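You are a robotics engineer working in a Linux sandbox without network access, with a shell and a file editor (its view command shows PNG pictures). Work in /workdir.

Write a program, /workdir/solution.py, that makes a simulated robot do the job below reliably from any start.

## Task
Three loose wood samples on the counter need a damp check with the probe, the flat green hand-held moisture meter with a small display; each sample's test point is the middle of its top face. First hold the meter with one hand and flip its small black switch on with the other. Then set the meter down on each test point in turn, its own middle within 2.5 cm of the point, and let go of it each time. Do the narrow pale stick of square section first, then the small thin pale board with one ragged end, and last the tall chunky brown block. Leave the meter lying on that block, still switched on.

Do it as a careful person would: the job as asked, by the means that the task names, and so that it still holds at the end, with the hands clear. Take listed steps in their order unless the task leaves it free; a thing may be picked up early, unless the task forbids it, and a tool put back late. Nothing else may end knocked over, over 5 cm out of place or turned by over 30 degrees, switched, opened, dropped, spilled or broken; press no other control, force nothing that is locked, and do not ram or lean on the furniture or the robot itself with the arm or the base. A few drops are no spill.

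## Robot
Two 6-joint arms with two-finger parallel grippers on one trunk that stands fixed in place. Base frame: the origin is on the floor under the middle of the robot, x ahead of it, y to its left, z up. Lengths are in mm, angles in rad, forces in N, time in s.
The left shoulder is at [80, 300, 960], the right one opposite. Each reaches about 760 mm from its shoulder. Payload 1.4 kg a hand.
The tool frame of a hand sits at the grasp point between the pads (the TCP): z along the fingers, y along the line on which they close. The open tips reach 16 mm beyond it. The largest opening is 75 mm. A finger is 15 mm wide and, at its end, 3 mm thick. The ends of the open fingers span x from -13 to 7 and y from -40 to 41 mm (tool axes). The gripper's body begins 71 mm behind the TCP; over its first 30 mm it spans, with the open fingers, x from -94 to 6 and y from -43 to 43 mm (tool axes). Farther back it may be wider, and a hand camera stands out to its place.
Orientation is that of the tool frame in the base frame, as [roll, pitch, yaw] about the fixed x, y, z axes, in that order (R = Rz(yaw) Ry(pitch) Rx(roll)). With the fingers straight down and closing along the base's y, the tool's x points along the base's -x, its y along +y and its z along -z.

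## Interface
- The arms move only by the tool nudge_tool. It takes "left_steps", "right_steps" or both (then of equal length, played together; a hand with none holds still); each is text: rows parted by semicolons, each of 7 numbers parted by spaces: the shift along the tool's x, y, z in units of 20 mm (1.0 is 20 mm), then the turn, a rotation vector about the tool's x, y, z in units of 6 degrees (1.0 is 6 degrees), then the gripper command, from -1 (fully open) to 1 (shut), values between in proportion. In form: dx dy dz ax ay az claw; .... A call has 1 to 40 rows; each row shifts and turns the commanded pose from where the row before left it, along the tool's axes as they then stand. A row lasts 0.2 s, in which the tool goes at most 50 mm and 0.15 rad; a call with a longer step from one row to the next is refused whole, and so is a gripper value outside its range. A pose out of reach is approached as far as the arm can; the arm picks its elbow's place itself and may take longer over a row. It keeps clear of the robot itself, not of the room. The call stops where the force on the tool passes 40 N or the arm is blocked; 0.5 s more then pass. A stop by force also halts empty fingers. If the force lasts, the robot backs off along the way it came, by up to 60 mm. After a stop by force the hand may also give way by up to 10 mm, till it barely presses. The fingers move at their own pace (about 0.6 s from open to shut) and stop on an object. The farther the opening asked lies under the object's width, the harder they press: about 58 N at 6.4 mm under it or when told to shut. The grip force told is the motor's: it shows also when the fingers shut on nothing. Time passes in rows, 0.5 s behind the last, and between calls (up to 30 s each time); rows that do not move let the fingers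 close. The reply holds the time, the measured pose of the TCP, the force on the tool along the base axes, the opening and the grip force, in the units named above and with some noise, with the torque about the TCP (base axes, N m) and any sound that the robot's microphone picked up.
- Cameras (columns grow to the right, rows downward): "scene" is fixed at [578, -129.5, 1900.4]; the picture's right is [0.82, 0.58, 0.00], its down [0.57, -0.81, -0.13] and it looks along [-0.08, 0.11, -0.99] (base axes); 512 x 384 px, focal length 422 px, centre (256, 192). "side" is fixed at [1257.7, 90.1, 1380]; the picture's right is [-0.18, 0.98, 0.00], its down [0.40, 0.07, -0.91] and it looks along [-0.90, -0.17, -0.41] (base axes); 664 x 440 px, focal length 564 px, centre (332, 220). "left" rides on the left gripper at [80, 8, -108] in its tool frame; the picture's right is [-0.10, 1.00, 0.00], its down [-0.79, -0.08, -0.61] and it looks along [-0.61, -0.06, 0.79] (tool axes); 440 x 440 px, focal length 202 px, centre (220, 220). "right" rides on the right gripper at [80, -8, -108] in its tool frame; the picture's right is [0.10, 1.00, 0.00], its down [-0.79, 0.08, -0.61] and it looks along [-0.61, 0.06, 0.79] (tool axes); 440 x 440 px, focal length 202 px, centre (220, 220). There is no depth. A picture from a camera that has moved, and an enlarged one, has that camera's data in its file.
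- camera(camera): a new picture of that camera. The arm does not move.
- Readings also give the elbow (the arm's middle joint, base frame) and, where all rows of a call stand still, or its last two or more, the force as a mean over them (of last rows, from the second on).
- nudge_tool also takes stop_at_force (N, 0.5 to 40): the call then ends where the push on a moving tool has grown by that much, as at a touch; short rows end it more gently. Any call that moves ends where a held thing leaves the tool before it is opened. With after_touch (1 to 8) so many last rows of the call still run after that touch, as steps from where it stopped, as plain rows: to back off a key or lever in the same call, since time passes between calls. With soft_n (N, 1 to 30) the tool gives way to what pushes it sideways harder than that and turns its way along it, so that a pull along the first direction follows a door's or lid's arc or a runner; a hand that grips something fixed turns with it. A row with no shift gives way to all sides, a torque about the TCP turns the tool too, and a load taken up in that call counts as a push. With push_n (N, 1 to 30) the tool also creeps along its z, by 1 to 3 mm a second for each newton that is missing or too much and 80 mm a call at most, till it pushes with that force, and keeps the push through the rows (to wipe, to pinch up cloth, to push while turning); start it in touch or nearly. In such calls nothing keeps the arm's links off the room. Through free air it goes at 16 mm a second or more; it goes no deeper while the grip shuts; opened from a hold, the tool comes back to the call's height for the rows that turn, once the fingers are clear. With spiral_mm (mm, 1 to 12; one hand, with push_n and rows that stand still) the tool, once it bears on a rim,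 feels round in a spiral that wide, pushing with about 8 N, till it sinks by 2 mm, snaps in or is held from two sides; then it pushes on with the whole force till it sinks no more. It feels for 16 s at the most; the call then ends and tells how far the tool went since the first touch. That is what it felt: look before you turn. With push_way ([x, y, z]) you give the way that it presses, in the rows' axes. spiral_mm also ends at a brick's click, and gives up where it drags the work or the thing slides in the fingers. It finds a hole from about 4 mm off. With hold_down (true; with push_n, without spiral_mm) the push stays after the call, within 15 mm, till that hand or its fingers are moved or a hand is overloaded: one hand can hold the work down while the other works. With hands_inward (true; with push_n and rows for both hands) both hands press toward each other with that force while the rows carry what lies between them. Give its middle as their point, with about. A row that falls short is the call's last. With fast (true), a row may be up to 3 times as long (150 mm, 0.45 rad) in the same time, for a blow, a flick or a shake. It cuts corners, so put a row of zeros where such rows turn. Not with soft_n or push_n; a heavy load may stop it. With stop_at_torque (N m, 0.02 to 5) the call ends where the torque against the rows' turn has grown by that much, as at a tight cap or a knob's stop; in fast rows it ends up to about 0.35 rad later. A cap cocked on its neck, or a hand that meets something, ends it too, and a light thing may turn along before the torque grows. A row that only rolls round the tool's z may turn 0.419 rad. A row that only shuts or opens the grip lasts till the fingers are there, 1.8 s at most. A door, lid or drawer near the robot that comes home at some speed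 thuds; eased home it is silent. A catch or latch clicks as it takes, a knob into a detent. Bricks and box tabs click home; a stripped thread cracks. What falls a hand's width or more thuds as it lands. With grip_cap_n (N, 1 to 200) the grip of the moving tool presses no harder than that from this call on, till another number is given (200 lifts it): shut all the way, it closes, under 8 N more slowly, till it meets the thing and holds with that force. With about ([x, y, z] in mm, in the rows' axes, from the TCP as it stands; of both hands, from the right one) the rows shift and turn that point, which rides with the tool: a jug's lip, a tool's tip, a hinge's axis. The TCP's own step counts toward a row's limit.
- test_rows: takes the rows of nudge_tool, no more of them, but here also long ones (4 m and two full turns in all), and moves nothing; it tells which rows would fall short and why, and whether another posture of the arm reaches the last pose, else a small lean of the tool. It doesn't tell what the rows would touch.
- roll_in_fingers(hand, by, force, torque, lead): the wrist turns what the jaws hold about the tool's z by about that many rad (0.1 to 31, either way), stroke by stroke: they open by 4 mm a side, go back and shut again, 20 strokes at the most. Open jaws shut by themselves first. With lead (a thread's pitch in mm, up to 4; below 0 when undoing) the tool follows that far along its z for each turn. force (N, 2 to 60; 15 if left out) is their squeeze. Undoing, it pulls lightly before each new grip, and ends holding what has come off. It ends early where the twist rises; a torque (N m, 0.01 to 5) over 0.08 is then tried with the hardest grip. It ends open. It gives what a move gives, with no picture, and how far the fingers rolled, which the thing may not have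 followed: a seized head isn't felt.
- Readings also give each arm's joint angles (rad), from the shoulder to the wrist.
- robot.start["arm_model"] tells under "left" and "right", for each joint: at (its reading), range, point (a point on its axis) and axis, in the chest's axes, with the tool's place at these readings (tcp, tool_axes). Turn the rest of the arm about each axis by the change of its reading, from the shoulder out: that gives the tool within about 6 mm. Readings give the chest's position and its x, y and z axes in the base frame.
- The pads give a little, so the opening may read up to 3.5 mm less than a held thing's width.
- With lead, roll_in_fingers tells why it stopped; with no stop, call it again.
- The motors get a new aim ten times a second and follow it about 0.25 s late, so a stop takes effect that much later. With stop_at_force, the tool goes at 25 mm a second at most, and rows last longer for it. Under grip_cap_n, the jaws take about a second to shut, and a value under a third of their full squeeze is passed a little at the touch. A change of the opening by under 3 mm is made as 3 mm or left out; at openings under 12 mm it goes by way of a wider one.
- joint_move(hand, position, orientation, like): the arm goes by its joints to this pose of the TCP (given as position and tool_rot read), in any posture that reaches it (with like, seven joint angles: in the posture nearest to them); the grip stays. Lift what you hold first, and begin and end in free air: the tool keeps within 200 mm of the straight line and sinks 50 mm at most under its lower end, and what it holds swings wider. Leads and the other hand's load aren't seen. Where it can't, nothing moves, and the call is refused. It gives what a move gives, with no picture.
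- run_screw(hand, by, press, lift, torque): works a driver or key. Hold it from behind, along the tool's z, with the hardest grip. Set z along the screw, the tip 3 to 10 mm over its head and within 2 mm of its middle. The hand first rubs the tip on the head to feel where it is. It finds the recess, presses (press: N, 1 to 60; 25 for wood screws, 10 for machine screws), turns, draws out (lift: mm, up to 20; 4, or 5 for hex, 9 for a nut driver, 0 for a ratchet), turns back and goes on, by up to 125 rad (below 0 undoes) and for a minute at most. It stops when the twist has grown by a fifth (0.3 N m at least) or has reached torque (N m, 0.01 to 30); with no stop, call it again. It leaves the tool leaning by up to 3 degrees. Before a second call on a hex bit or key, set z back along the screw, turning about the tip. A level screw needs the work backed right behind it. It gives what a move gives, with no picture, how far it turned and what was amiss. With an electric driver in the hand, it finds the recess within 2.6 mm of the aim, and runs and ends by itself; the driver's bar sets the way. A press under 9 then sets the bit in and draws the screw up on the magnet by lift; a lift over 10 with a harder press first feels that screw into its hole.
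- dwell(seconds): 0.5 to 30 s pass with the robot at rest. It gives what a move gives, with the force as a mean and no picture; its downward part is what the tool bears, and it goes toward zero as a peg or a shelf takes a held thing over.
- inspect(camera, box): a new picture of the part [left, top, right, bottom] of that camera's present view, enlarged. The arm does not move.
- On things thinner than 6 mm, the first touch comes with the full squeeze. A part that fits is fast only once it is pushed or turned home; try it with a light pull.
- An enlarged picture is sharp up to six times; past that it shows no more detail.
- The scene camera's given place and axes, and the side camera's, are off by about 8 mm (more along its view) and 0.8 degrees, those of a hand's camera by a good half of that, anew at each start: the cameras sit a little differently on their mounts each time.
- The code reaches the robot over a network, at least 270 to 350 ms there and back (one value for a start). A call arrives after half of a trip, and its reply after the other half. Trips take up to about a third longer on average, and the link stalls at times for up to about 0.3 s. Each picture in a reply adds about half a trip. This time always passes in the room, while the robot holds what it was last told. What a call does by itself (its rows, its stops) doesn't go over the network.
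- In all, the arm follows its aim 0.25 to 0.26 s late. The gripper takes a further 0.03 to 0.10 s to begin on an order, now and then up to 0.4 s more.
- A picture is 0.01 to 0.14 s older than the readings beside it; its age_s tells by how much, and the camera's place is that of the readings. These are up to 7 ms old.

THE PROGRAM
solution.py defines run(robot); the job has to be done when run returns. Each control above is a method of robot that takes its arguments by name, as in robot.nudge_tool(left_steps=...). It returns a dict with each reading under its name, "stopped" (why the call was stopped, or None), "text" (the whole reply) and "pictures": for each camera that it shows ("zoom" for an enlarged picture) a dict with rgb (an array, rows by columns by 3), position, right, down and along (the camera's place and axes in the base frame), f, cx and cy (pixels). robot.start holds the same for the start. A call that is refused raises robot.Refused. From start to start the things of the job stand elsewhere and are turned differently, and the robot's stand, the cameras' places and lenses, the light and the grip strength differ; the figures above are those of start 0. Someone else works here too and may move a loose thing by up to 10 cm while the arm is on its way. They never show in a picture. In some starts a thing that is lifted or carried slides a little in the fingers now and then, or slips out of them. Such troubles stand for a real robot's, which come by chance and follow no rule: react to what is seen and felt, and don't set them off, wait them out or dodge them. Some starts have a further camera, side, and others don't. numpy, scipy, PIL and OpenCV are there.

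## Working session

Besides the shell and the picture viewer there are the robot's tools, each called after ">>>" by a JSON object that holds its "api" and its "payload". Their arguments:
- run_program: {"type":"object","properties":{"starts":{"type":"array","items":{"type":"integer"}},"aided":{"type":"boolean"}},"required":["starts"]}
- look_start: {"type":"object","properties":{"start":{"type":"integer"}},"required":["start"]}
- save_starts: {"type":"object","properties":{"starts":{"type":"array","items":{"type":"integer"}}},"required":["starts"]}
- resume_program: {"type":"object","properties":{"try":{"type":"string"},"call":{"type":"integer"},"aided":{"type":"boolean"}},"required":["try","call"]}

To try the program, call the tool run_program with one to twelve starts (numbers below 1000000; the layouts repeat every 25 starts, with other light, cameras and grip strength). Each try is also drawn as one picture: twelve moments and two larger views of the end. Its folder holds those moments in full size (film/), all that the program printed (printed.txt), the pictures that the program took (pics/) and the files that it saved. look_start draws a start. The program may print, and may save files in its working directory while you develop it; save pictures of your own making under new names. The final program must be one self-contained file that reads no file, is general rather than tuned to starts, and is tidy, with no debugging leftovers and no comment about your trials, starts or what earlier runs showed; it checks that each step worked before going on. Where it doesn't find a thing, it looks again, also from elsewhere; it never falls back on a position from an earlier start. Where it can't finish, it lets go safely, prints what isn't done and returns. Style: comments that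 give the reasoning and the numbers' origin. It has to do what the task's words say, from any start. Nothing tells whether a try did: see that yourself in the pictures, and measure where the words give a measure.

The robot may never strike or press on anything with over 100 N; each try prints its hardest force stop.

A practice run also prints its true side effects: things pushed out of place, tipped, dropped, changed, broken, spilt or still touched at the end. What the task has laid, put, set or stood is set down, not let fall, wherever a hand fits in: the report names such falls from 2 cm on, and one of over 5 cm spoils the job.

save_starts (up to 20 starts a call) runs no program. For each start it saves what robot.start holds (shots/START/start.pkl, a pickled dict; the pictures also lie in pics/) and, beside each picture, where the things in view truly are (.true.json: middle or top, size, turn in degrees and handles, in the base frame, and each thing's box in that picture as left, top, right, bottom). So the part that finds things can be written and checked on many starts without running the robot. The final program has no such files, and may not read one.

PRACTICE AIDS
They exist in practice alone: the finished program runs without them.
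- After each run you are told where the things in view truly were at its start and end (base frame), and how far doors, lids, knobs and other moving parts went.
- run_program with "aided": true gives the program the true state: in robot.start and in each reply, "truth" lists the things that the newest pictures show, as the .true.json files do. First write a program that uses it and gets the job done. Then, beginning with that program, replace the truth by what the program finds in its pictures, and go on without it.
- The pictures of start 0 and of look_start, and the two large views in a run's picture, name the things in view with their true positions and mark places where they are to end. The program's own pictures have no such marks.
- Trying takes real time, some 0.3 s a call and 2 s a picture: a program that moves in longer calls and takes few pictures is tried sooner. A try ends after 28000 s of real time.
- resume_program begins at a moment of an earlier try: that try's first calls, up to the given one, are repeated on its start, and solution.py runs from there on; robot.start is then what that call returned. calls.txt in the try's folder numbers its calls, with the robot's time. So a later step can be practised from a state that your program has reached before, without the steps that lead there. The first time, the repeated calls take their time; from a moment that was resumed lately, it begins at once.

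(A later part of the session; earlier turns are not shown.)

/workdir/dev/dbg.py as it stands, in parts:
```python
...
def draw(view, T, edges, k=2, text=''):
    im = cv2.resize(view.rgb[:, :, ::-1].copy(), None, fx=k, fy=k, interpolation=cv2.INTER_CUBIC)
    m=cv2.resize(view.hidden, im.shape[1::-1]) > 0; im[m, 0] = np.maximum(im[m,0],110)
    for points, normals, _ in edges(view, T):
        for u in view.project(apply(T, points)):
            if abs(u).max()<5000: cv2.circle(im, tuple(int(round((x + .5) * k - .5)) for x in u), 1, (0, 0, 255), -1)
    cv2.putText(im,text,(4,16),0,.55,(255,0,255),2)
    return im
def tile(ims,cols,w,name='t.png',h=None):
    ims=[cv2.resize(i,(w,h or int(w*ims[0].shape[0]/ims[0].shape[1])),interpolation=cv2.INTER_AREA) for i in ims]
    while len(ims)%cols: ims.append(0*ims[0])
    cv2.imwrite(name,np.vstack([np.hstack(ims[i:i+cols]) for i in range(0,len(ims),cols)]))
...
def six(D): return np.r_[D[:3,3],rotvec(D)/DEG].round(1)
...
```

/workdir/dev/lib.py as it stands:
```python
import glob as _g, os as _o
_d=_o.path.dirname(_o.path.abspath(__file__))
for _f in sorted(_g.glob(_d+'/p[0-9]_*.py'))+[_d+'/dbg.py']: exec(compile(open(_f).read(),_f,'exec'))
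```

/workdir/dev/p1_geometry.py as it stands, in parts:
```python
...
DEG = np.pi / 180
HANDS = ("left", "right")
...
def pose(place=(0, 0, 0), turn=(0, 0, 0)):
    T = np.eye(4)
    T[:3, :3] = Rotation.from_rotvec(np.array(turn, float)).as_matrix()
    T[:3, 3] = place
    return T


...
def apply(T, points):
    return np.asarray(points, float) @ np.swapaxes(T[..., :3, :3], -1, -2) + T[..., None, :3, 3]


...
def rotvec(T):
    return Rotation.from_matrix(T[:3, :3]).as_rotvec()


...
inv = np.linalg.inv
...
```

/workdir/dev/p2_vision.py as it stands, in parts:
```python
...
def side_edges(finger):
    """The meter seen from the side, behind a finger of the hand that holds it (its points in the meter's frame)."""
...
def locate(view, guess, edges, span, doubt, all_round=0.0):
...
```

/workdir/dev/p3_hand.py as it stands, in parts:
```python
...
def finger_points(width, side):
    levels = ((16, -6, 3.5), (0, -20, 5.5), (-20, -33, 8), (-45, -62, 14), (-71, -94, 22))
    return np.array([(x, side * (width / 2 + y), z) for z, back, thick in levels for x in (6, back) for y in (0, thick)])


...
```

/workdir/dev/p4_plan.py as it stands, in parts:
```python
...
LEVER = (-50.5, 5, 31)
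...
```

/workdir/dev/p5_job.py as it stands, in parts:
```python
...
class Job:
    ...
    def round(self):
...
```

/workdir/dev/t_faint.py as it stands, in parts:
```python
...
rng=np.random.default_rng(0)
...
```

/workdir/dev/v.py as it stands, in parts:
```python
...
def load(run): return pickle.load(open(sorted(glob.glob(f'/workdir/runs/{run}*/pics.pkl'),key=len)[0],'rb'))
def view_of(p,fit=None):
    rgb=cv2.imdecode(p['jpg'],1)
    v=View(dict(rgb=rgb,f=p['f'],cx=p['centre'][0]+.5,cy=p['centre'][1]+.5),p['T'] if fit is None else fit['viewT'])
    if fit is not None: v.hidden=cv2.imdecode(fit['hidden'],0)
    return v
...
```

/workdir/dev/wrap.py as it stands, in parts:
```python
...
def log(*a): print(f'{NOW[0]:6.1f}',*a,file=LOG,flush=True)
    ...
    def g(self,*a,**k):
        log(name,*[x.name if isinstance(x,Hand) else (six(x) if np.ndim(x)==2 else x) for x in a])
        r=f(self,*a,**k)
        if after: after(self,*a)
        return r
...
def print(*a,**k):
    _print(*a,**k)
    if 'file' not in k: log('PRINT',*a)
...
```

```bash
cd /workdir/dev; grep -n -B14 -A8 "does not find the meter" ../runs/019_start18/log.txt | cut -c1-170; echo ======; grep -n -B22 -A6 "did not get down" ../runs/019_start25/log.txt | cut -c1-170
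```

```text
66-  64.3   held left [  5.7   0.   21.2   0.  155.2   0. ] skew [ 1.  -1.2  3.1] shift [-5.4 -2.4  3. ] w 52.8
67-  64.3 flip left right
68-  67.7    fit 25 left meter 0.80 [-0.1  0.   0.2  0.  -0.1  0.1] 
69-  67.7    ink 25 left False -1.04 -0.0
70-  78.2    fit 26 scene stick 0.62 [ 1.1 -2.  -6.1  0.1 -0.1 -0.1] 
71-  78.2      sample stick agree 0.62 shown 0.37 off 3
72-  78.2    fit 27 scene board 0.95 [ 0.6 -0.1 -9.6 -0.  -0.2 -0. ] 
73-  78.2      sample board agree 0.95 shown 1.00 off 3
74-  78.2    fit 28 scene block 0.81 [  1.2  -3.1 -12.7   0.    0.4   0.1] 
75-  78.2      sample block agree 0.81 shown 1.00 off 5
76-  82.3    fit 29 left meter 0.79 [ 0.   0.  -0.   0.   0.   0.1] 
77-  82.3    ink 29 left False -1.09 -0.0
78-  82.3    fit 30 right meter 0.50 [26.9  1.7  2.4 -0.9  4.2 -0.2] 
79-  88.1    fit 31 right meter 0.39 [-4.2 -2.8 -2.4  0.6 -0.1  0.4] 
80:  88.1 PRINT Setback: the free hand's camera does not find the meter
81- 101.5 look_out left
82- 101.5    fit 33 left meter 0.80 [-0.   0.  -0.   0.1  0.   0.1] 
83- 101.5    ink 33 left False -1.08 -0.0
84- 101.5 flip left right
85- 104.2    fit 34 left meter 0.80 [-0.   0.1  0.   0.   0.   0.2] 
86- 104.2    ink 34 left False -1.05 -0.0
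87- 114.5    fit 35 scene stick 0.65 [ 1.4 -2.4 -7.6  0.  -0.2 -0.1] 
88- 114.5      sample stick agree 0.65 shown 0.40 off 3
======
346- 390.2    fit 154 scene stick 0.73 [-0.9 -1.1 -0.2  0.8  0.2  0. ] 
347- 390.2      sample stick agree 0.73 shown 0.54 off 16
348- 390.2    fit 155 scene board 0.74 [ 0.6  0.4  3.3 -1.5  0.2  0. ] 
349- 390.2      sample board agree 0.74 shown 1.00 off 13
350- 390.2    fit 156 scene block 0.83 [3.1 1.  6.8 0.1 0.1 0. ] 
351- 390.2      sample block agree 0.83 shown 1.00 off 10
352- 390.2   err stick [15. -1.  0.] board [13. -1.  0.] block [10. -4.  0.] meter [15. -0.  0.]
353- 390.2   under stick slope [-0.  0.] lit True | stick at [-6. -4.  0.] tilt 0 sw 50.0
354- 390.2 fetch
355- 390.2    route left 6.1 -42 50
356- 390.2    route right inf 20 10
357- 390.2    route left 6.1 -42 50
358- 400.0    fit 158 left meter 0.81 [ 2.2 -5.3 -2.1 -1.2 -0.1 -0.5] 
359- 400.0    fit 159 scene board 0.74 [ 0.6  0.4  3.3 -1.5  0.2  0. ] 
360- 400.0      sample board agree 0.74 shown 1.00 off 13
361- 400.0    fit 160 scene block 0.83 [ 3.   1.   6.7  0.1  0.1 -0. ] 
362- 400.0      sample block agree 0.83 shown 1.00 off 10
363- 400.0    route left 5.7 -42 50
364- 403.3    fit 161 left meter 0.81 [ 1.2 -0.4  1.  -0.5 -0.   0.1] 
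365- 405.9    fit 162 left meter 0.86 [-0.8  3.2  0.8 -0.1  0.   0.3] 
366- 410.1    fit 163 left meter 0.65 [ 1.8 -1.9 -0.2  0.  -0.1  0.5] 
367- 412.0    fit 164 left meter 0.65 [-0.2  0.  -0.1  0.1  0.6  1. ] 
368: 415.6 PRINT Setback: the fingers did not get down beside the meter
369- 425.1 survey
370- 425.1    fit 166 scene meter 0.38 [-0.1  0.7  7.8  0.5  0.1 -4. ] 
371- 425.1    fit 166 scene meter 0.38 [ 1.1  1.1  7.3  0.4  0.4 -0.1] 
372- 425.1    fit 166 scene meter 0.95 [ 0.6 -0.5  4.9  0.3 -1.9  1. ] 
373- 425.1    fit 166 scene meter 0.95 [-0.2 -0.4  4.9  0.2 -1.9  0. ] 
374- 425.1    fit 167 scene stick 0.76 [-0.5 -0.4  4.3  0.8  0.1 -0.3] 
```

```bash
cd /workdir/dev; cat t_place.py; python3 t_place.py 019 | cut -c1-200; cat v.py; cat mv.py
```

```text
from v import *
import re
# believed vs true meter pose (relative to the sample) at the last look before each set-down on a sample
for d in sorted(sum([glob.glob(f'/workdir/runs/{a}_start*') for a in sys.argv[1:]],[])):
    P=pickle.load(open(d+'/pics.pkl','rb')); name=None; k=0
    for l in open(d+'/log.txt'):
        w=l.split()
        if len(w)<2: continue
        if w[1]=='deliver': name=None; bear=None
        if w[1]=='err': err={n:np.array(v.split(),float) for n,v in re.findall(r'(\w+) \[([^\]]*)\]',l)}
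        if w[1]=='held': held=np.array(re.findall(r'\[([^\]]*)\]',l)[0].split(),float)
        if w[1]=='sight_sample': name=w[3]
        if w[1]=='fit' and w[3]!='scene':
            if w[4]=='meter': last=int(w[2])
            else: bear=(int(w[2]),w[5],np.array(re.findall(r'\[([^\]]*)\]',l)[0].split(),float))
        if w[1]=='down' and name:
            p=P[last]; f=max(p['fits'],key=lambda f:f['agree']); tr=list(p['truth'].values()); M=true_pose(tr,'meter'); S=true_pose(tr,name)
            e=(f['T']-M)[:3,3]-err[name]; dn=np.array(re.findall(r'\[([^\]]*)\]',l)[0].split(),float)
            print(d[-7:],w[0],name,'grip',held[0],round(180-held[4]),'believed-true',e.round(0),'bear',bear and (bear[0],bear[1],bear[2][:3]),'drift',(apply(flat(*dn[:3],dn[5]*DEG),[(-4,0,0)])[0]-S[:3,3]-err[name])[:2].round(0),'z',w[2])
            k+=1
            if k>7: break
start18 293.1 stick grip 20.6 35 believed-true [ 0. -1.  1.] bear (87, '0.92', array([ 0.8,  3.4, -1.6])) drift [ 5. -1.] z 0.9
start18 365.1 board grip 4.2 41 believed-true [ 2.  2. -2.] bear (117, '0.65', array([3.4, 5.1, 1.5])) drift [ 3. -2.] z 3.5
start18 444.8 block grip -8.0 41 believed-true [ 0. -2.  2.] bear (147, '0.90', array([ -0.2, -14.9,  -3.1])) drift [-2.  0.] z 3.1
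start19 217.4 stick grip 4.3 30 believed-true [ 2.  1. -2.] bear (73, '0.70', array([ 4.9,  7.6, -0.1])) drift [ 1. -1.] z -1.4
start19 284.6 board grip -10.2 40 believed-true [ 6. -9. -0.] bear (103, '0.77', array([6.9, 4.3, 4.1])) drift [ 7. -5.] z 0.7
start19 357.7 block grip -11.1 39 believed-true [ 3. -1.  3.] bear (133, '0.82', array([-3.3, -3. ,  3.7])) drift [-1. -1.] z 3.3
start25 369.0 stick grip -39.6 45 believed-true [-1. -2.  2.] bear (144, '0.83', array([-5.2, -2.1, -1.5])) drift [ 6. -1.] z 3.1
start25 480.7 board grip -29.8 51 believed-true [ 2.  0. -1.] bear (187, '0.67', array([ 3.8,  4.4, -0.1])) drift [10. -7.] z 0.7
start25 560.2 block grip -4.8 49 believed-true [-0.  4.  5.] bear (217, '0.85', array([-4.2,  0.2, -2.6])) drift [2. 1.] z 7.4
start26 218.2 stick grip -34.5 51 believed-true [-4. -2.  2.] bear (75, '0.73', array([10.3, -1.6, -0.6])) drift [ 2. -0.] z 3.4
start26 291.8 board grip -38.0 54 believed-true [-5. -6. 11.] bear (105, '0.56', array([-13.9,  -1.9, -10.7])) drift [2. 0.] z 9.4
start26 364.0 block grip -8.6 45 believed-true [-2.  1. -0.] bear (135, '0.85', array([-5.7,  1.5, -2. ])) drift [ 0. -1.] z -0.2
start29 218.2 stick grip 15.3 28 believed-true [-2. -5.  1.] bear (62, '0.67', array([-4. ,  1.8, -1.7])) drift [ 1. -0.] z 2.9
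start29 292.7 board grip -10.2 50 believed-true [-1.  1.  3.] bear (92, '0.64', array([-11.2,   5.8,   5.1])) drift [ 2. -4.] z 2.3
start29 363.4 block grip -11.1 40 believed-true [1. 4. 0.] bear (122, '0.80', array([-1.2, 14.2, -3.5])) drift [-1. -1.] z 0.4
start32 159.7 stick grip 4.9 25 believed-true [ 3.  1. -0.] bear (55, '0.92', array([-1.7,  2.7, -0.1])) drift [-1.  0.] z 0.9
start32 215.3 board grip 4.8 40 believed-true [6. 0. 2.] bear (85, '0.59', array([4.1, 5.9, 0.1])) drift [ 4. -2.] z 4.2
start32 292.6 block grip -10.6 45 believed-true [ 2. -1. -1.] bear (115, '0.87', array([8.3, 6.6, 1.2])) drift [8. 1.] z 1.8
start36 185.1 stick grip 20.7 25 believed-true [ 3.  3. -0.] bear (63, '0.83', array([-7.6,  2.8, -2.9])) drift [-1.  0.] z 1.4
start36 247.6 board grip -10.6 50 believed-true [-1. -2.  1.] bear (93, '0.65', array([-2.1,  4.3,  3.2])) drift [ 6. -7.] z 1.0
start36 321.6 block grip -10.8 40 believed-true [ 3. -0. -2.] bear (123, '0.73', array([-3. , -3.6,  4.1])) drift [-0. -0.] z -2.1
start38 305.4 stick grip -39.1 50 believed-true [-2.  0.  2.] bear (101, '0.81', array([-0.6, -5.6,  1.3])) drift [ 5. -1.] z 3.7
start38 381.3 board grip -43.2 50 believed-true [-3.  2. -2.] bear (131, '0.65', array([-3.7,  7.1,  1.1])) drift [ 3. -2.] z 0.1
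start38 459.4 block grip -24.8 51 believed-true [ 1.  1. -1.] bear (161, '0.79', array([ 0.2,  6.1, -1.4])) drift [8. 2.] z -0.8
start41 217.6 stick grip 3.9 26 believed-true [ 2. -2. -1.] bear (72, '0.64', array([-0.6,  2.8,  0.1])) drift [-1. -1.] z 0.6
start41 283.7 board grip -30.2 49 believed-true [ 2. -1.  0.] bear (102, '0.64', array([1. , 2.2, 1.8])) drift [ 4. -2.] z 0.4
start41 357.7 block grip -28.4 49 believed-true [1. 1. 0.] bear (132, '0.91', array([ 1.7, -4.4,  0.2])) drift [ 3. -3.] z 2.9
start47 253.8 stick grip -10.8 40 believed-true [3. 1. 3.] bear (91, '0.88', array([ 0.7,  4.5, -0.8])) drift [ 4. -0.] z 2.8
start47 382.2 board grip -42.7 45 believed-true [ 1. -3.  0.] bear (147, '0.63', array([-6. , -6.5,  5.3])) drift [5. 0.] z -0.3
start47 460.3 block grip -9.6 51 believed-true [ 2. -1. -1.] bear (177, '0.80', array([-4.7, -1.9,  1.6])) drift [-1. -1.] z 3.7
import sys
from lib import *
def load(run): return pickle.load(open(sorted(glob.glob(f'/workdir/runs/{run}*/pics.pkl'),key=len)[0],'rb'))
def view_of(p,fit=None):
    rgb=cv2.imdecode(p['jpg'],1)
    v=View(dict(rgb=rgb,f=p['f'],cx=p['centre'][0]+.5,cy=p['centre'][1]+.5),p['T'] if fit is None else fit['viewT'])
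    if fit is not None: v.hidden=cv2.imdecode(fit['hidden'],0)
    return v
def edges_of(kind): return {'meter':meter_edges,'tips':finger_edges}.get(kind) or box_edges(SIZE[kind])
def show(run,ids,cols=4,w=400,fits=True,name='t.png'):
    P=load(run); ims=[]
    for i in ids:
        p=P[i]; sw=p['truth'].get('meter switch',{}).get('now','')
        if p['fits'] and fits:
            f=max(p['fits'],key=lambda f:f['agree']); ims.append(draw(view_of(p,f),f['T'],edges_of(f['kind']),1,f"{i} {p['cam']} {f['kind']} {f['agree']:.2f} {sw}"))
        else: ims.append(draw(view_of(p),np.eye(4),lambda v,T:[],1,f"{i} {p['cam']} {sw}"))
    tile(ims,cols,w,name,w)
if __name__=='__main__':
    ids=[]
    for a in sys.argv[2].split(','):
        if '-' in a: ids+=list(range(int(a.split('-')[0]),int(a.split('-')[1])+1))
        else: ids.append(int(a))
    show(sys.argv[1],ids,int(sys.argv[3]) if len(sys.argv)>3 else 4,int(sys.argv[4]) if len(sys.argv)>4 else 400,len(sys.argv)<=5)
import sys
from lib import *
M=pickle.load(open(f'/workdir/runs/{sys.argv[1]}/moves.pkl','rb'))
for m in M:
    if float(sys.argv[2])<=m['t']<=float(sys.argv[3]): print(m['t'],m['hand'][0],m['n'],'read',m['read'][:3,3].round(1),'lag',(m['aim']-m['read'])[:3,3].round(1),'F',m['F'],'slack',slack(m['hand'],m['read']).round(0),'q',joints_for(m['hand'],m['read'])[0].round(2) if len(sys.argv)>4 else '')
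```

```bash
cd /workdir/dev; python3 v.py 019_start18 30,31 2 500; grep -E "fit [0-9]+ right meter" ../runs/019_start18/log.txt | head -12 | cut -c1-150; python3 mv.py 019_start25 405 416
```

```text
  82.3    fit 30 right meter 0.50 [26.9  1.7  2.4 -0.9  4.2 -0.2] 
  88.1    fit 31 right meter 0.39 [-4.2 -2.8 -2.4  0.6 -0.1  0.4] 
 118.5    fit 39 right meter 0.56 [ 1.6  7.9  3.9 -0.2  4.7 -1.8] 
 124.0    fit 40 right meter 0.69 [-8.4 -8.7 -0.5  0.7 -0.1 -0.2] 
 132.0    fit 41 right meter 0.83 [-8.8  0.4  4.9  4.9 -0.1  0.3] 
 139.5    fit 42 right meter 0.87 [-1.1 -1.3  2.7  1.2  0.   0.6] 
 144.3    fit 43 right meter 0.86 [ 3.6 -0.2  0.4  0.3 -0.5  0. ] FORCE 2 pt [-54.4 -14.5  35.4] sw -0.0
 152.5    fit 46 right meter 0.88 [  7.1 -11.3  -1.6  -0.    1.3   0.1] 
 158.2    fit 47 right meter 0.84 [ 2.1 -3.   2.5 -1.1  0.   0.3] 
 162.5    fit 48 right meter 0.84 [-1.   5.1 -0.3  0.4 -0.5 -0.8] 
 166.6    fit 49 right meter 0.84 [ 0.5 -0.3 -0.3  0.  -0.2 -0.4] 
 170.4    fit 50 right meter 0.83 [ 3.1 -1.9 -0.5 -0.1 -0.2 -0.6] FORCE 2 pt [-56.3   6.6  31.8] sw 0.4
405.9 l 1 read [645.7 188.6 982.4] lag [-1.8  1.7  9.4] F [5.2, -1.3, -0.1] slack 39.0 q 
408.0 l 4 read [642.1 190.8 965.5] lag [0.8 1.8 7.9] F [7.2, -1.7, 3.7] slack 50.0 q 
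409.0 l 1 read [645.2 193.4 967.8] lag [ 0.9  0.1 -5.8] F [-8.8, 1.1, -1.0] slack 47.0 q 
410.1 l 1 read [645.4 191.1 962.8] lag [-0.9 -2.1 -8.3] F [2.1, 0.3, 2.5] slack 49.0 q 
412.0 l 3 read [645.2 189.9 950.1] lag [ -0.5  -2.9 -10. ] F [1.6, 0.6, 3.3] slack 53.0 q 
413.5 l 1 read [645.1 188.  945.9] lag [ 0.5 -2.9 -2.1] F [-5.4, 1.4, -1.3] slack 51.0 q 
414.5 l 1 read [645.7 187.9 948. ] lag [ 0.6 -2.4 11.5] F [3.0, -1.3, 0.0] slack 51.0 q 
415.6 l 1 read [646.9 188.3 954.7] lag [-0.8 -2.   7.9] F [-0.6, -0.5, -1.2] slack 52.0 q 
```

View /workdir/dev/t.png

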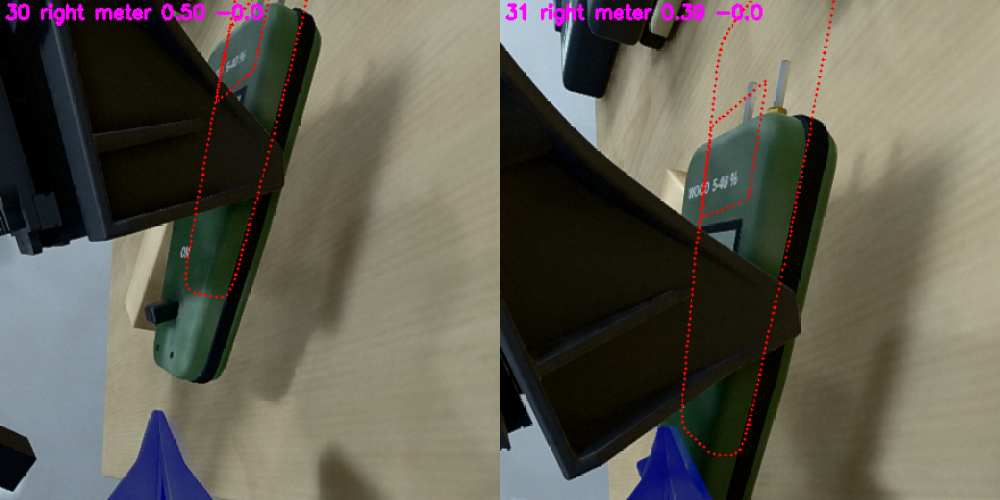

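```bash
cd /workdir/dev; cat t_first3.py; cat lib.py; cat dbg.py; ls ../runs | tr '\n' ' '; nproc
```

```text
import sys; sys.argv=['x','g']
src=open('t_first2.py').read().split('ims=[]')[0]; exec(src)
print('z',np.arange(-4,20,1.))
for run,i,p in F[::2]:
    f=p['fits'][0]; v=view_of(p,f); name,grip=held_of(run,i); s=1 if name=='left' else -1
    v.hidden[:]=0; e=side_edges(grip,-s,False)
    T,a=locate(v,f['guess'],e,45,(20,20,20,.12,.12,.08))
    z,x=np.mgrid[-4:20:1.,-50:-25:2.]; y=-s*(21.3+4.7*(x+61)/55)
    px=v.project(apply(T,np.dstack([x,y,z]))); eye=apply(inv(T),[v.T[:3,3]])[0]
    print(run[4:].ljust(8),'el %2.0f'%(np.arctan2(eye[2]-10,abs(eye[1])-24)/DEG),' '.join('%3d'%(100*g) for g in sample(v.green,px).mean(1)))
import glob as _g, os as _o
_d=_o.path.dirname(_o.path.abspath(__file__))
for _f in sorted(_g.glob(_d+'/p[0-9]_*.py'))+[_d+'/dbg.py']: exec(compile(open(_f).read(),_f,'exec'))
import pickle, glob, time
def draw(view, T, edges, k=2, text=''):
    im = cv2.resize(view.rgb[:, :, ::-1].copy(), None, fx=k, fy=k, interpolation=cv2.INTER_CUBIC)
    m=cv2.resize(view.hidden, im.shape[1::-1]) > 0; im[m, 0] = np.maximum(im[m,0],110)
    for points, normals, _ in edges(view, T):
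        for u in view.project(apply(T, points)):
            if abs(u).max()<5000: cv2.circle(im, tuple(int(round((x + .5) * k - .5)) for x in u), 1, (0, 0, 255), -1)
    cv2.putText(im,text,(4,16),0,.55,(255,0,255),2)
    return im
def tile(ims,cols,w,name='t.png',h=None):
    ims=[cv2.resize(i,(w,h or int(w*ims[0].shape[0]/ims[0].shape[1])),interpolation=cv2.INTER_AREA) for i in ims]
    while len(ims)%cols: ims.append(0*ims[0])
    cv2.imwrite(name,np.vstack([np.hstack(ims[i:i+cols]) for i in range(0,len(ims),cols)]))
TRUE={'stick':'pale offcut','board':'rough trim block','block':'oak block','meter':'moisture meter'}
def true_pose(tr,name):
    t=[t for t in tr if t['name']==TRUE[name]]
    if not t: return None
    t=t[0]
    if name=='meter': return flat(*t['centre'][:2], t['centre'][2] - 12, (t['yaw'] + 90) * DEG)
    return flat(*t['centre'][:2],t['foot_top_z'][1],t['yaw']*DEG)
def six(D): return np.r_[D[:3,3],rotvec(D)/DEG].round(1)
np.set_printoptions(suppress=True,linewidth=200,precision=2)
def scatter(x,y,text='',n=260):
    im=np.full((n,n,3),255,np.uint8); x=np.asarray(x,float); y=np.asarray(y,float); sx=abs(x).max()*1.1+1e-9; sy=abs(y).max()*1.1+1e-9
    cv2.line(im,(0,n//2),(n,n//2),(200,200,200)); cv2.line(im,(n//2,0),(n//2,n),(200,200,200)); cv2.rectangle(im,(0,0),(n-1,n-1),(0,0,0))
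    for a,b in zip(x,y): cv2.circle(im,(int(n/2*(1+a/sx)),int(n/2*(1-b/sy))),2,(200,0,0),-1)
    cv2.putText(im,f'{text} x{sx:.3g} y{sy:.3g}',(4,14),0,.45,(0,0,200),1); return im
003_start0 004_start0 005_start2 006_start1 006_start10 006_start11 006_start12 006_start13 006_start3 006_start4 006_start5 006_start6 006_start7 006_start8 006_start9 007_start6 008_start2 008_start6 009_start6 010_start6 011_start6 012_start0 012_start2 012_start6 013_start1 013_start13 013_start3 013_start4 013_start5 013_start7 013_start8 013_start9 014_start1 014_start13 014_start3 014_start4 014_start5 014_start7 014_start8 014_start9 015_start1 015_start10 015_start11 015_start12 015_start13 015_start14 015_start15 015_start16 015_start17 015_start5 016_start14 017_start10 018_start10 018_start14 018_start17 018_start18 018_start19 018_start20 018_start21 018_start22 018_start23 018_start24 019_start18 019_start19 019_start25 019_start26 019_start29 019_start32 019_start36 019_start38 019_start41 019_start47 2
```

```bash
cd /workdir/dev; cat > t_side.py <<'EOF'
from v import *
import re
# collect first side looks (span 50) from runs 018, 019 with the grip
out=[]
for d in sorted(glob.glob('/workdir/runs/01[89]_start*')):
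    P=pickle.load(open(d+'/pics.pkl','rb')); held=None
    for l in open(d+'/log.txt'):
        w=l.split()
        if len(w)<2: continue
        if w[1]=='held': holder=w[2]; h=np.array(re.findall(r'\[([^\]]*)\]',l)[0].split(),float); width=float(w[-1]); held=inv(pose(h[:3],h[3:]*DEG))
        if w[1]=='fit' and w[3] in HANDS and held is not None and w[3]!=holder and w[4]=='meter':
            p=P[int(w[2])]
            if p['fits'][0]['span']==50: out.append((d[-11:],int(w[2]),p,held,width,1 if holder=='left' else -1))
pickle.dump(out,open('sides.pkl','wb'))
ims=[]
for run,i,p,held,width,s in out:
    f=p['fits'][0]; v=view_of(p,f); e=side_edges(apply(inv(held),finger_points(width,-s)))
    print(run,i,round(f['agree'],2),six(inv(f['guess'])@f['T']),six(inv(held))[[0,4]])
    ims.append(draw(v,f['T'],e,1,f"{run[-7:]} {i} {f['agree']:.2f}"))
tile(ims,6,300,'t.png',300)
EOF
python3 t_side.py
```

```text
018_start10 23 0.77 [ -1.4   0.2 -20.7   2.2   6.4  -0.7] [ 19.9 154.9]
018_start14 23 0.9 [ 14.    3.4 -36.6  -4.8  -0.9  -0.5] [  6.8 150. ]
018_start17 23 0.83 [-15.2   9.1  42.4   6.8  -2.9  -0.3] [ 20.1 150.2]
018_start18 23 0.77 [-11.  -14.1  19.5   4.3   5.4   0.3] [ 19.9 155.2]
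018_start19 50 0.86 [-13.8  -3.1  18.4   5.5   1.4   1. ] [  5.6 150. ]
018_start20 49 0.87 [ 0.2 -1.8  7.6  0.9 -0.1  0.6] [ 21.2 155.5]
018_start21 23 0.89 [-14.7   2.7  30.5   4.6  -2.    1. ] [ 20.4 145.5]
018_start22 49 0.84 [-9.1  2.  16.   5.5  2.5  0.7] [  5.5 150.2]
018_start23 23 0.62 [ 4.6 -0.6 -8.7  0.9  1.9  0.3] [ 20.2 150.1]
018_start24 23 0.82 [-14.7   4.6  15.5   3.1  -0.2   2.2] [ 23.5 155.7]
019_start18 30 0.5 [26.9  1.7  2.4 -0.9  4.2 -0.2] [  5.7 155.2]
019_start18 39 0.56 [ 1.6  7.9  3.9 -0.2  4.7 -1.8] [  5.7 155.2]
019_start18 46 0.88 [  7.1 -11.3  -1.6  -0.    1.3   0.1] [  5.7 155.2]
019_start19 57 0.82 [-15.1  -4.2  19.4   4.7   2.9   1.9] [  4.3 150.5]
019_start25 82 0.88 [-4.8 -4.1 18.9  6.7  1.4  1.5] [  5.1 150.2]
019_start26 23 0.88 [ 3.1  0.  -8.8 -0.6  2.3 -0.6] [ 19.3 150.4]
019_start29 49 0.82 [-14.3   6.4  20.1   6.7  -0.7  -1.4] [ 15.3 151.5]
019_start32 38 0.86 [ -2.5  -1.3 -11.9   2.1   2.9   0.4] [  4.9 155.4]
019_start36 49 0.87 [-6.3  7.  16.7  5.3 -1.8  2.7] [ 20.7 155.3]
019_start38 49 0.85 [-2.8  0.6 -9.5  2.1  1.1 -1. ] [  4.9 145. ]
019_start38 56 0.84 [ 1.9  2.3 -5.3  1.8 -0.1 -0.1] [  4.9 145. ]
019_start41 56 0.85 [-18.7   6.9  32.6   8.8  -1.    1. ] [  3.9 154.2]
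019_start47 49 0.88 [-10.5   7.2  17.3   4.7   2.1   1.1] [ 21.  149.7]
```

View /workdir/dev/t.png

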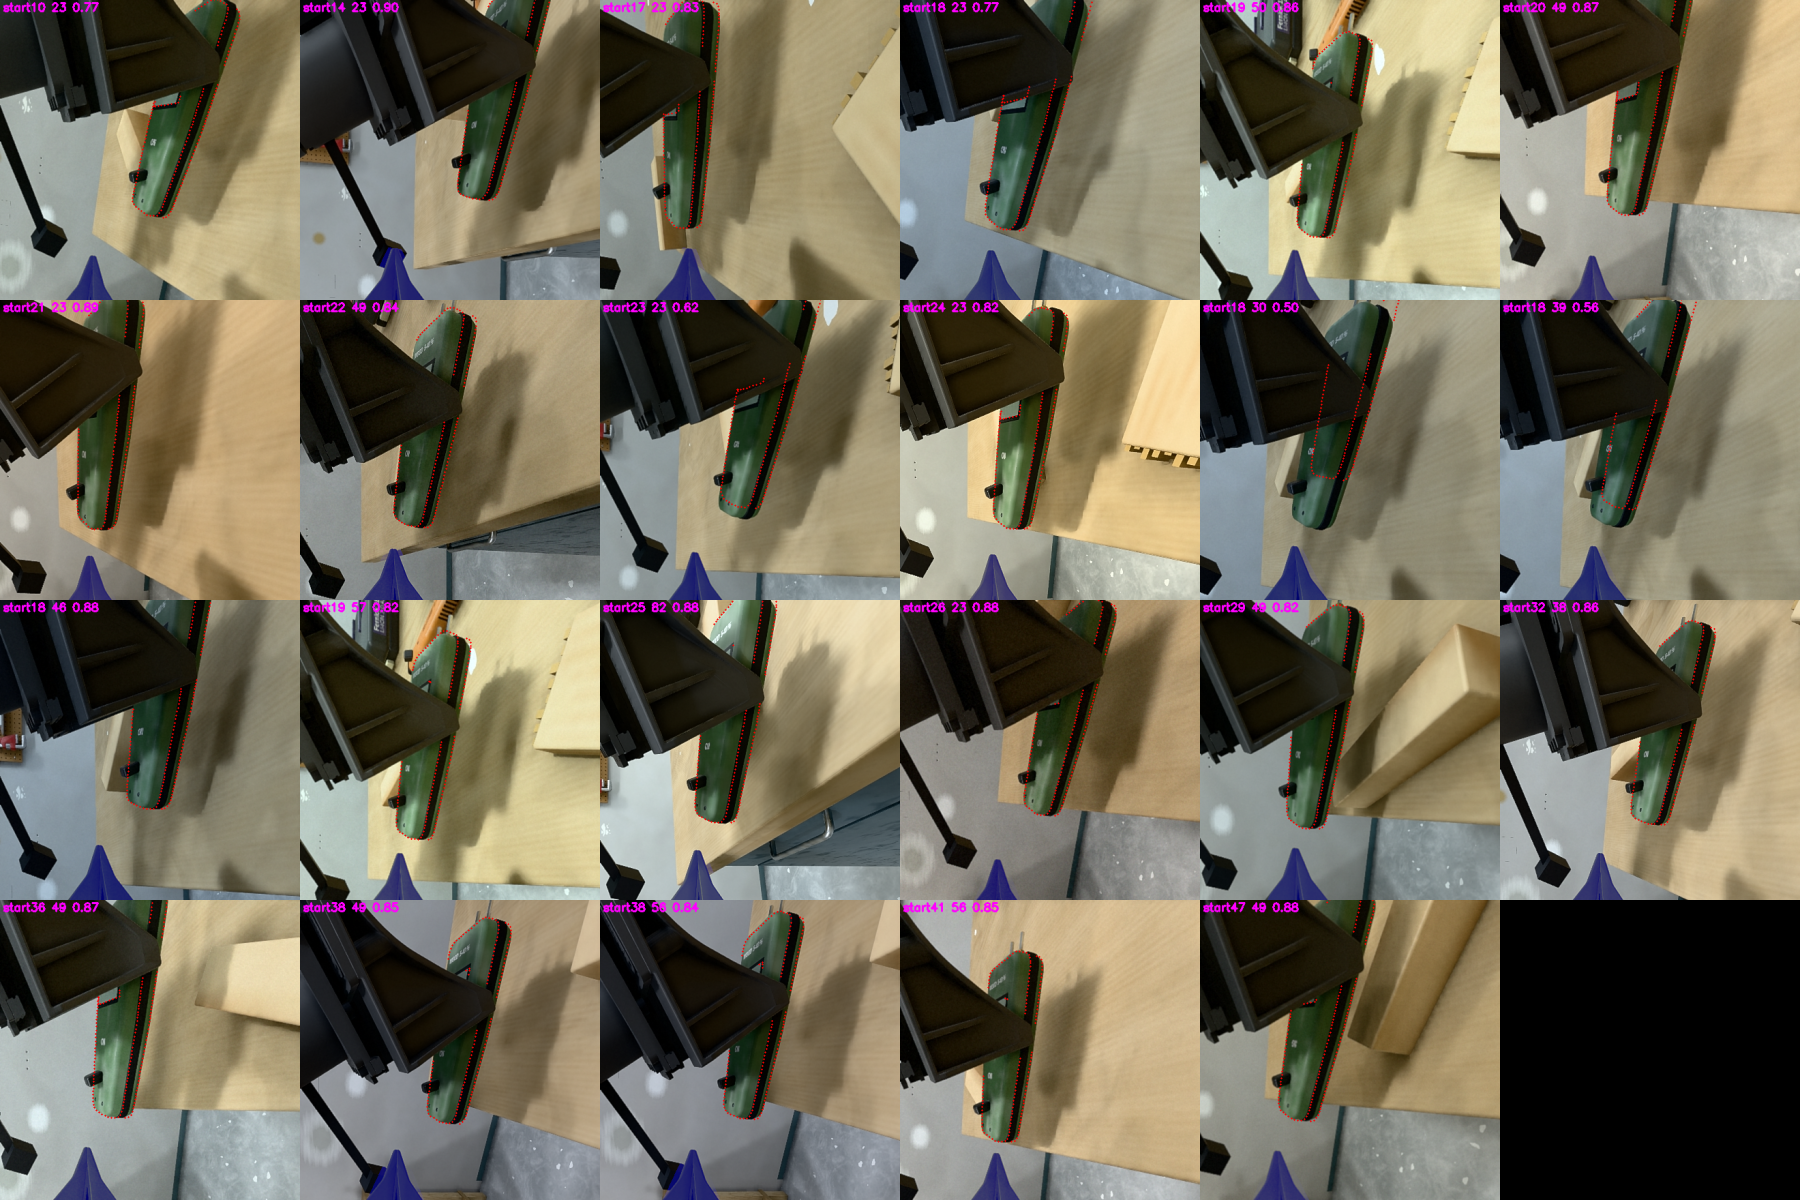

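```bash
cd /workdir/dev; cat > t_side2.py <<'EOF'
from v import *
S=pickle.load(open('sides.pkl','rb'))
ASK=(20,20,20,.12,.12,.08)
for run,i,p,held,width,s in S:
    f=p['fits'][0]
    if f['agree']>0.8: continue
    v=view_of(p,f); e=side_edges(apply(inv(held),finger_points(width,-s))); g=f['guess']
    print(run,i)
    for d in [(0,0,0),(6,0,0),(-6,0,0),(0,5,0),(0,-5,0),(0,0,5),(0,0,-5)]:
        t=time.time(); T,a=locate(v,g@pose(turn=np.array(d)*DEG),e,50,ASK); print('   ',d,round(a,2),six(inv(g)@T),round(time.time()-t,1))
    T,a=locate(v,f['T'],e,50,ASK); print('    again',round(a,2),six(inv(g)@T))
    T,a=locate(v,pose(g[:3,3])@pose(turn=rotvec(f['T'])),e,50,ASK); print('    again rot',round(a,2),six(inv(g)@T))
EOF
python3 t_side2.py
```

```text
018_start10 23
    (0, 0, 0) 0.76 [ -1.4   0.3 -20.8   2.2   6.5  -0.7] 0.2
    (6, 0, 0) 0.75 [ -1.4   1.  -21.1   2.3   6.7  -0.6] 0.2
    (-6, 0, 0) 0.68 [ -0.8  -2.5 -19.5   1.2   6.2  -1.7] 0.2
    (0, 5, 0) 0.72 [ -1.5   0.9 -21.1   2.1   6.8  -0.6] 0.2
    (0, -5, 0) 0.23 [  2.2  -1.1 -19.7   1.8  -3.   -0.9] 0.2
    (0, 0, 5) 0.72 [ -1.5   1.3 -21.3   2.2   7.2   0.2] 0.2
    (0, 0, -5) 0.71 [ -1.1   1.5 -21.1   2.6   3.7  -5.6] 0.2
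    again 0.72 [ -1.4   1.  -21.1   2.2   6.8  -0.6]
    again rot 0.72 [ -1.4   1.  -21.1   2.2   6.8  -0.6]
018_start18 23
    (0, 0, 0) 0.77 [-11.  -14.1  19.5   4.3   5.4   0.3] 0.2
    (6, 0, 0) 0.78 [-11.5 -12.5  19.    4.8   5.4   0.3] 0.2
    (-6, 0, 0) 0.46 [ 2.2 -0.2  7.3 -3.9  4.6 -0.7] 0.2
    (0, 5, 0) 0.82 [-14.2  -3.8  16.2   6.7   5.4  -0.2] 0.2
    (0, -5, 0) 0.2 [-11.4   2.7  17.3   0.3  -2.2  -0.6] 0.2
    (0, 0, 5) 0.71 [-14.1  -3.9  16.2   6.9   6.2   2.2] 0.2
    (0, 0, -5) 0.82 [-13.2 -12.9  19.4   4.7   3.3  -3.9] 0.2
    again 0.79 [-15.  -11.8  19.1   4.8   5.   -0.6]
    again rot 0.78 [-11.5 -12.5  19.    4.7   5.5   0.5]
018_start23 23
    (0, 0, 0) 0.62 [ 4.6 -0.6 -8.7  0.9  1.9  0.3] 0.3
    (6, 0, 0) 0.85 [ -5.8   4.4 -11.    1.3   3.1   1.4] 0.2
    (-6, 0, 0) 0.75 [-3.9  1.7 -9.9  0.6  3.1  1.3] 0.2
    (0, 5, 0) 0.85 [ -6.2   5.8 -11.7   1.4   4.1   3. ] 0.2
    (0, -5, 0) 0.85 [ -5.7   4.1 -10.9   1.1   3.    1.1] 0.2
    (0, 0, 5) 0.85 [ -6.4   6.4 -12.1   1.5   4.7   4. ] 0.2
    (0, 0, -5) 0.82 [ -6.1   5.3 -11.3   1.5   1.6  -1.6] 0.2
    again 0.85 [ -5.8   4.2 -11.    1.1   3.2   1.5]
    again rot 0.84 [ -5.8   4.2 -10.9   1.1   3.2   1.5]
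019_start18 30
    (0, 0, 0) 0.53 [ 3.   6.6  2.7 -0.4  4.9 -1.5] 0.2
    (6, 0, 0) 0.63 [-4.6 -7.6 14.7  8.1  5.6 -0.4] 0.2
    (-6, 0, 0) 0.55 [ 2.   4.9  3.  -1.6  4.8 -1.9] 0.2
    (0, 5, 0) 0.83 [-10.1  -8.7  15.3   7.    6.   -0.1] 0.2
    (0, -5, 0) 0.23 [-3.1  5.   5.2 -1.3 -3.4  0.4] 0.2
    (0, 0, 5) 0.32 [-11.3  -0.1  15.    3.9   3.3   4.1] 0.2
    (0, 0, -5) 0.59 [-4.5  0.3  8.   2.   3.2 -5.4] 0.2
    again 0.84 [-9.9 -8.8 15.4  6.9  6.3  0.3]
    again rot 0.82 [-10.1  -8.7  15.3   7.    6.   -0.2]
019_start18 39
    (0, 0, 0) 0.55 [ 1.8  8.1  3.6 -0.6  4.6 -1.9] 0.2
    (6, 0, 0) 0.62 [-2.5 -5.6 15.2  8.4  5.2 -0.6] 0.2
    (-6, 0, 0) 0.55 [ 1.5  6.7  3.9 -1.3  4.8 -1.7] 0.2
    (0, 5, 0) 0.82 [-10.4  -6.3  15.8   7.1   5.9  -0.1] 0.2
    (0, -5, 0) 0.22 [-4.1  6.5  6.3 -1.2 -3.4  0.4] 0.2
    (0, 0, 5) 0.32 [-10.4   0.2  15.9   3.5   4.    5.6] 0.2
    (0, 0, -5) 0.8 [-10.6  -5.3  15.6   7.4   5.1  -1.6] 0.2
    again 0.81 [-10.4  -5.9  15.8   7.2   5.6  -0.6]
    again rot 0.83 [-10.4  -6.1  15.8   7.1   5.8  -0.4]
```

```bash
cd /workdir/dev; cat > t_side3.py <<'EOF'
from v import *
S=pickle.load(open('sides.pkl','rb'))
ASK=(20,20,20,.12,.12,.08); rng=np.random.default_rng(0); key=lambda f:f[1]
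def old(v,g,e): return locate(v,g,e,50,ASK)
def new(v,g,e):
    best=max((locate(v,g@pose(turn=(0,a*DEG,0)),e,50,ASK) for a in (0,5,-5)),key=key)
    return max(best,locate(v,best[0],e,50,ASK),key=key)
R={'old':[],'new':[]}
for run,i,p,held,width,s in S:
    f=p['fits'][0]; v=view_of(p,f); e=side_edges(apply(inv(held),finger_points(width,-s))); g=f['guess']
    T0,a0=new(v,g,e); row=[]
    for k in range(4):
        gg=g@pose(rng.normal(0,6,3),rng.normal(0,2*DEG,3))
        for n,fn in (('old',old),('new',new)):
            T,a=fn(v,gg,e); err=np.linalg.norm((apply(T,[LEVER])-apply(T0,[LEVER]))); R[n].append((a,err)); row.append(f'{n[0]}{a:.2f}/{err:.0f}')
    print(run,i,round(a0,2),*row)
for n,r in R.items():
    r=np.array(r); print(n,'bad',(r[:,1]>10).sum(),'agree of bad',np.sort(r[r[:,1]>10,0]),'min good',np.sort(r[r[:,1]<=10,0])[:6])
EOF
python3 t_side3.py | tail -26; for d in ../runs/01[89]_start*; do awk '/ flip /{h=$4} / deliver/{h=""} h!="" && $2=="fit" && $4==h {printf "%s ",$6}' $d/log.txt; echo; done
```

```text
018_start10 23 0.76 o0.60/5 n0.73/0 o0.54/28 n0.72/1 o0.77/0 n0.77/0 o0.72/1 n0.73/0
018_start14 23 0.9 o0.90/1 n0.90/0 o0.90/1 n0.90/0 o0.63/27 n0.90/0 o0.88/2 n0.90/0
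018_start17 23 0.83 o0.82/1 n0.84/0 o0.83/0 n0.83/0 o0.84/1 n0.84/1 o0.55/20 n0.85/1
018_start18 23 0.82 o0.24/2 n0.80/8 o0.46/35 n0.82/0 o0.26/4 n0.77/10 o0.47/19 n0.74/1
018_start19 50 0.86 o0.84/3 n0.84/3 o0.84/1 n0.84/1 o0.85/0 n0.85/0 o0.83/3 n0.84/1
018_start20 49 0.88 o0.88/0 n0.88/0 o0.87/0 n0.88/0 o0.88/0 n0.88/0 o0.88/0 n0.88/0
018_start21 23 0.9 o0.89/1 n0.89/1 o0.90/1 n0.90/1 o0.89/0 n0.90/0 o0.90/1 n0.90/1
018_start22 49 0.85 o0.85/0 n0.85/0 o0.84/3 n0.84/3 o0.84/0 n0.85/0 o0.84/4 n0.84/4
018_start23 23 0.85 o0.85/0 n0.86/0 o0.85/0 n0.85/0 o0.85/0 n0.85/0 o0.85/0 n0.85/0
018_start24 23 0.84 o0.83/2 n0.84/1 o0.83/0 n0.83/1 o0.82/0 n0.82/0 o0.83/1 n0.83/1
019_start18 30 0.83 o0.55/25 n0.85/0 o0.24/16 n0.76/3 o0.30/12 n0.83/0 o0.23/26 n0.82/0
019_start18 39 0.82 o0.27/15 n0.81/0 o0.50/40 n0.62/24 o0.81/1 n0.81/0 o0.57/30 n0.81/1
019_start18 46 0.9 o0.90/1 n0.90/0 o0.90/0 n0.90/0 o0.89/1 n0.89/1 o0.90/0 n0.90/0
019_start19 57 0.82 o0.82/2 n0.82/1 o0.83/1 n0.83/1 o0.81/1 n0.82/0 o0.81/1 n0.82/0
019_start25 82 0.87 o0.88/0 n0.88/0 o0.87/0 n0.87/0 o0.89/1 n0.89/1 o0.87/1 n0.87/0
019_start26 23 0.88 o0.88/0 n0.88/0 o0.88/0 n0.88/0 o0.88/0 n0.88/0 o0.88/0 n0.88/0
019_start29 49 0.84 o0.83/0 n0.83/0 o0.83/0 n0.83/0 o0.84/0 n0.84/0 o0.82/1 n0.83/0
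019_start32 38 0.86 o0.77/6 n0.86/1 o0.86/0 n0.87/0 o0.86/0 n0.87/0 o0.86/0 n0.87/0
019_start36 49 0.87 o0.85/0 n0.86/0 o0.85/0 n0.86/1 o0.85/0 n0.86/0 o0.87/0 n0.87/0
019_start38 49 0.85 o0.83/2 n0.84/1 o0.85/0 n0.85/1 o0.81/4 n0.83/1 o0.35/9 n0.85/1
019_start38 56 0.85 o0.84/1 n0.85/1 o0.81/3 n0.85/2 o0.81/4 n0.82/3 o0.84/1 n0.85/0
019_start41 56 0.85 o0.82/1 n0.82/0 o0.82/1 n0.84/1 o0.59/33 n0.83/0 o0.85/1 n0.86/0
019_start47 49 0.88 o0.85/0 n0.88/0 o0.85/5 n0.85/5 o0.87/2 n0.89/0 o0.88/1 n0.88/0
old bad 13 agree of bad [0.23 0.24 0.27 0.3  0.46 0.47 0.5  0.54 0.55 0.55 0.57 0.59 0.63] min good [0.24 0.26 0.35 0.6  0.72 0.77]
new bad 2 agree of bad [0.62 0.77] min good [0.72 0.73 0.73 0.74 0.76 0.77]
0.77 0.81 0.85 0.85 0.79 0.78 0.77 0.77 0.80 
0.90 0.89 0.86 0.87 0.89 0.88 0.88 
0.83 0.87 0.84 0.89 0.91 0.89 
0.77 0.80 0.82 0.86 0.86 0.86 0.86 
0.86 0.86 0.86 0.87 0.87 0.85 0.86 0.86 0.86 
0.87 0.86 0.83 0.84 0.84 0.85 
0.89 0.86 0.86 0.87 0.85 0.85 0.85 0.86 0.85 
0.84 0.88 0.82 0.80 0.81 0.83 0.85 0.84 0.85 
0.62 0.86 0.87 0.88 0.89 0.91 
0.82 0.83 0.83 0.78 0.86 0.86 0.85 0.86 0.87 
0.50 0.39 0.56 0.69 0.83 0.87 0.86 0.88 0.84 0.84 0.84 0.83 0.86 0.86 
0.82 0.82 0.82 0.84 0.84 0.84 0.83 0.84 
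0.88 0.83 0.85 0.85 0.84 0.85 0.86 0.86 0.84 
0.88 0.86 0.87 0.86 0.83 0.85 
0.82 0.83 0.81 0.82 0.85 
0.86 0.88 0.86 0.88 0.89 0.87 0.88 0.87 0.88 
0.87 0.79 0.82 0.84 0.83 0.83 
0.85 0.85 0.83 0.83 0.79 0.84 0.83 0.83 0.84 0.86 0.85 0.85 0.85 0.85 0.86 0.87 
0.85 0.89 0.89 0.89 0.91 0.91 0.91 0.92 
0.88 0.86 0.90 0.88 0.87 0.88 0.87 0.88 
```

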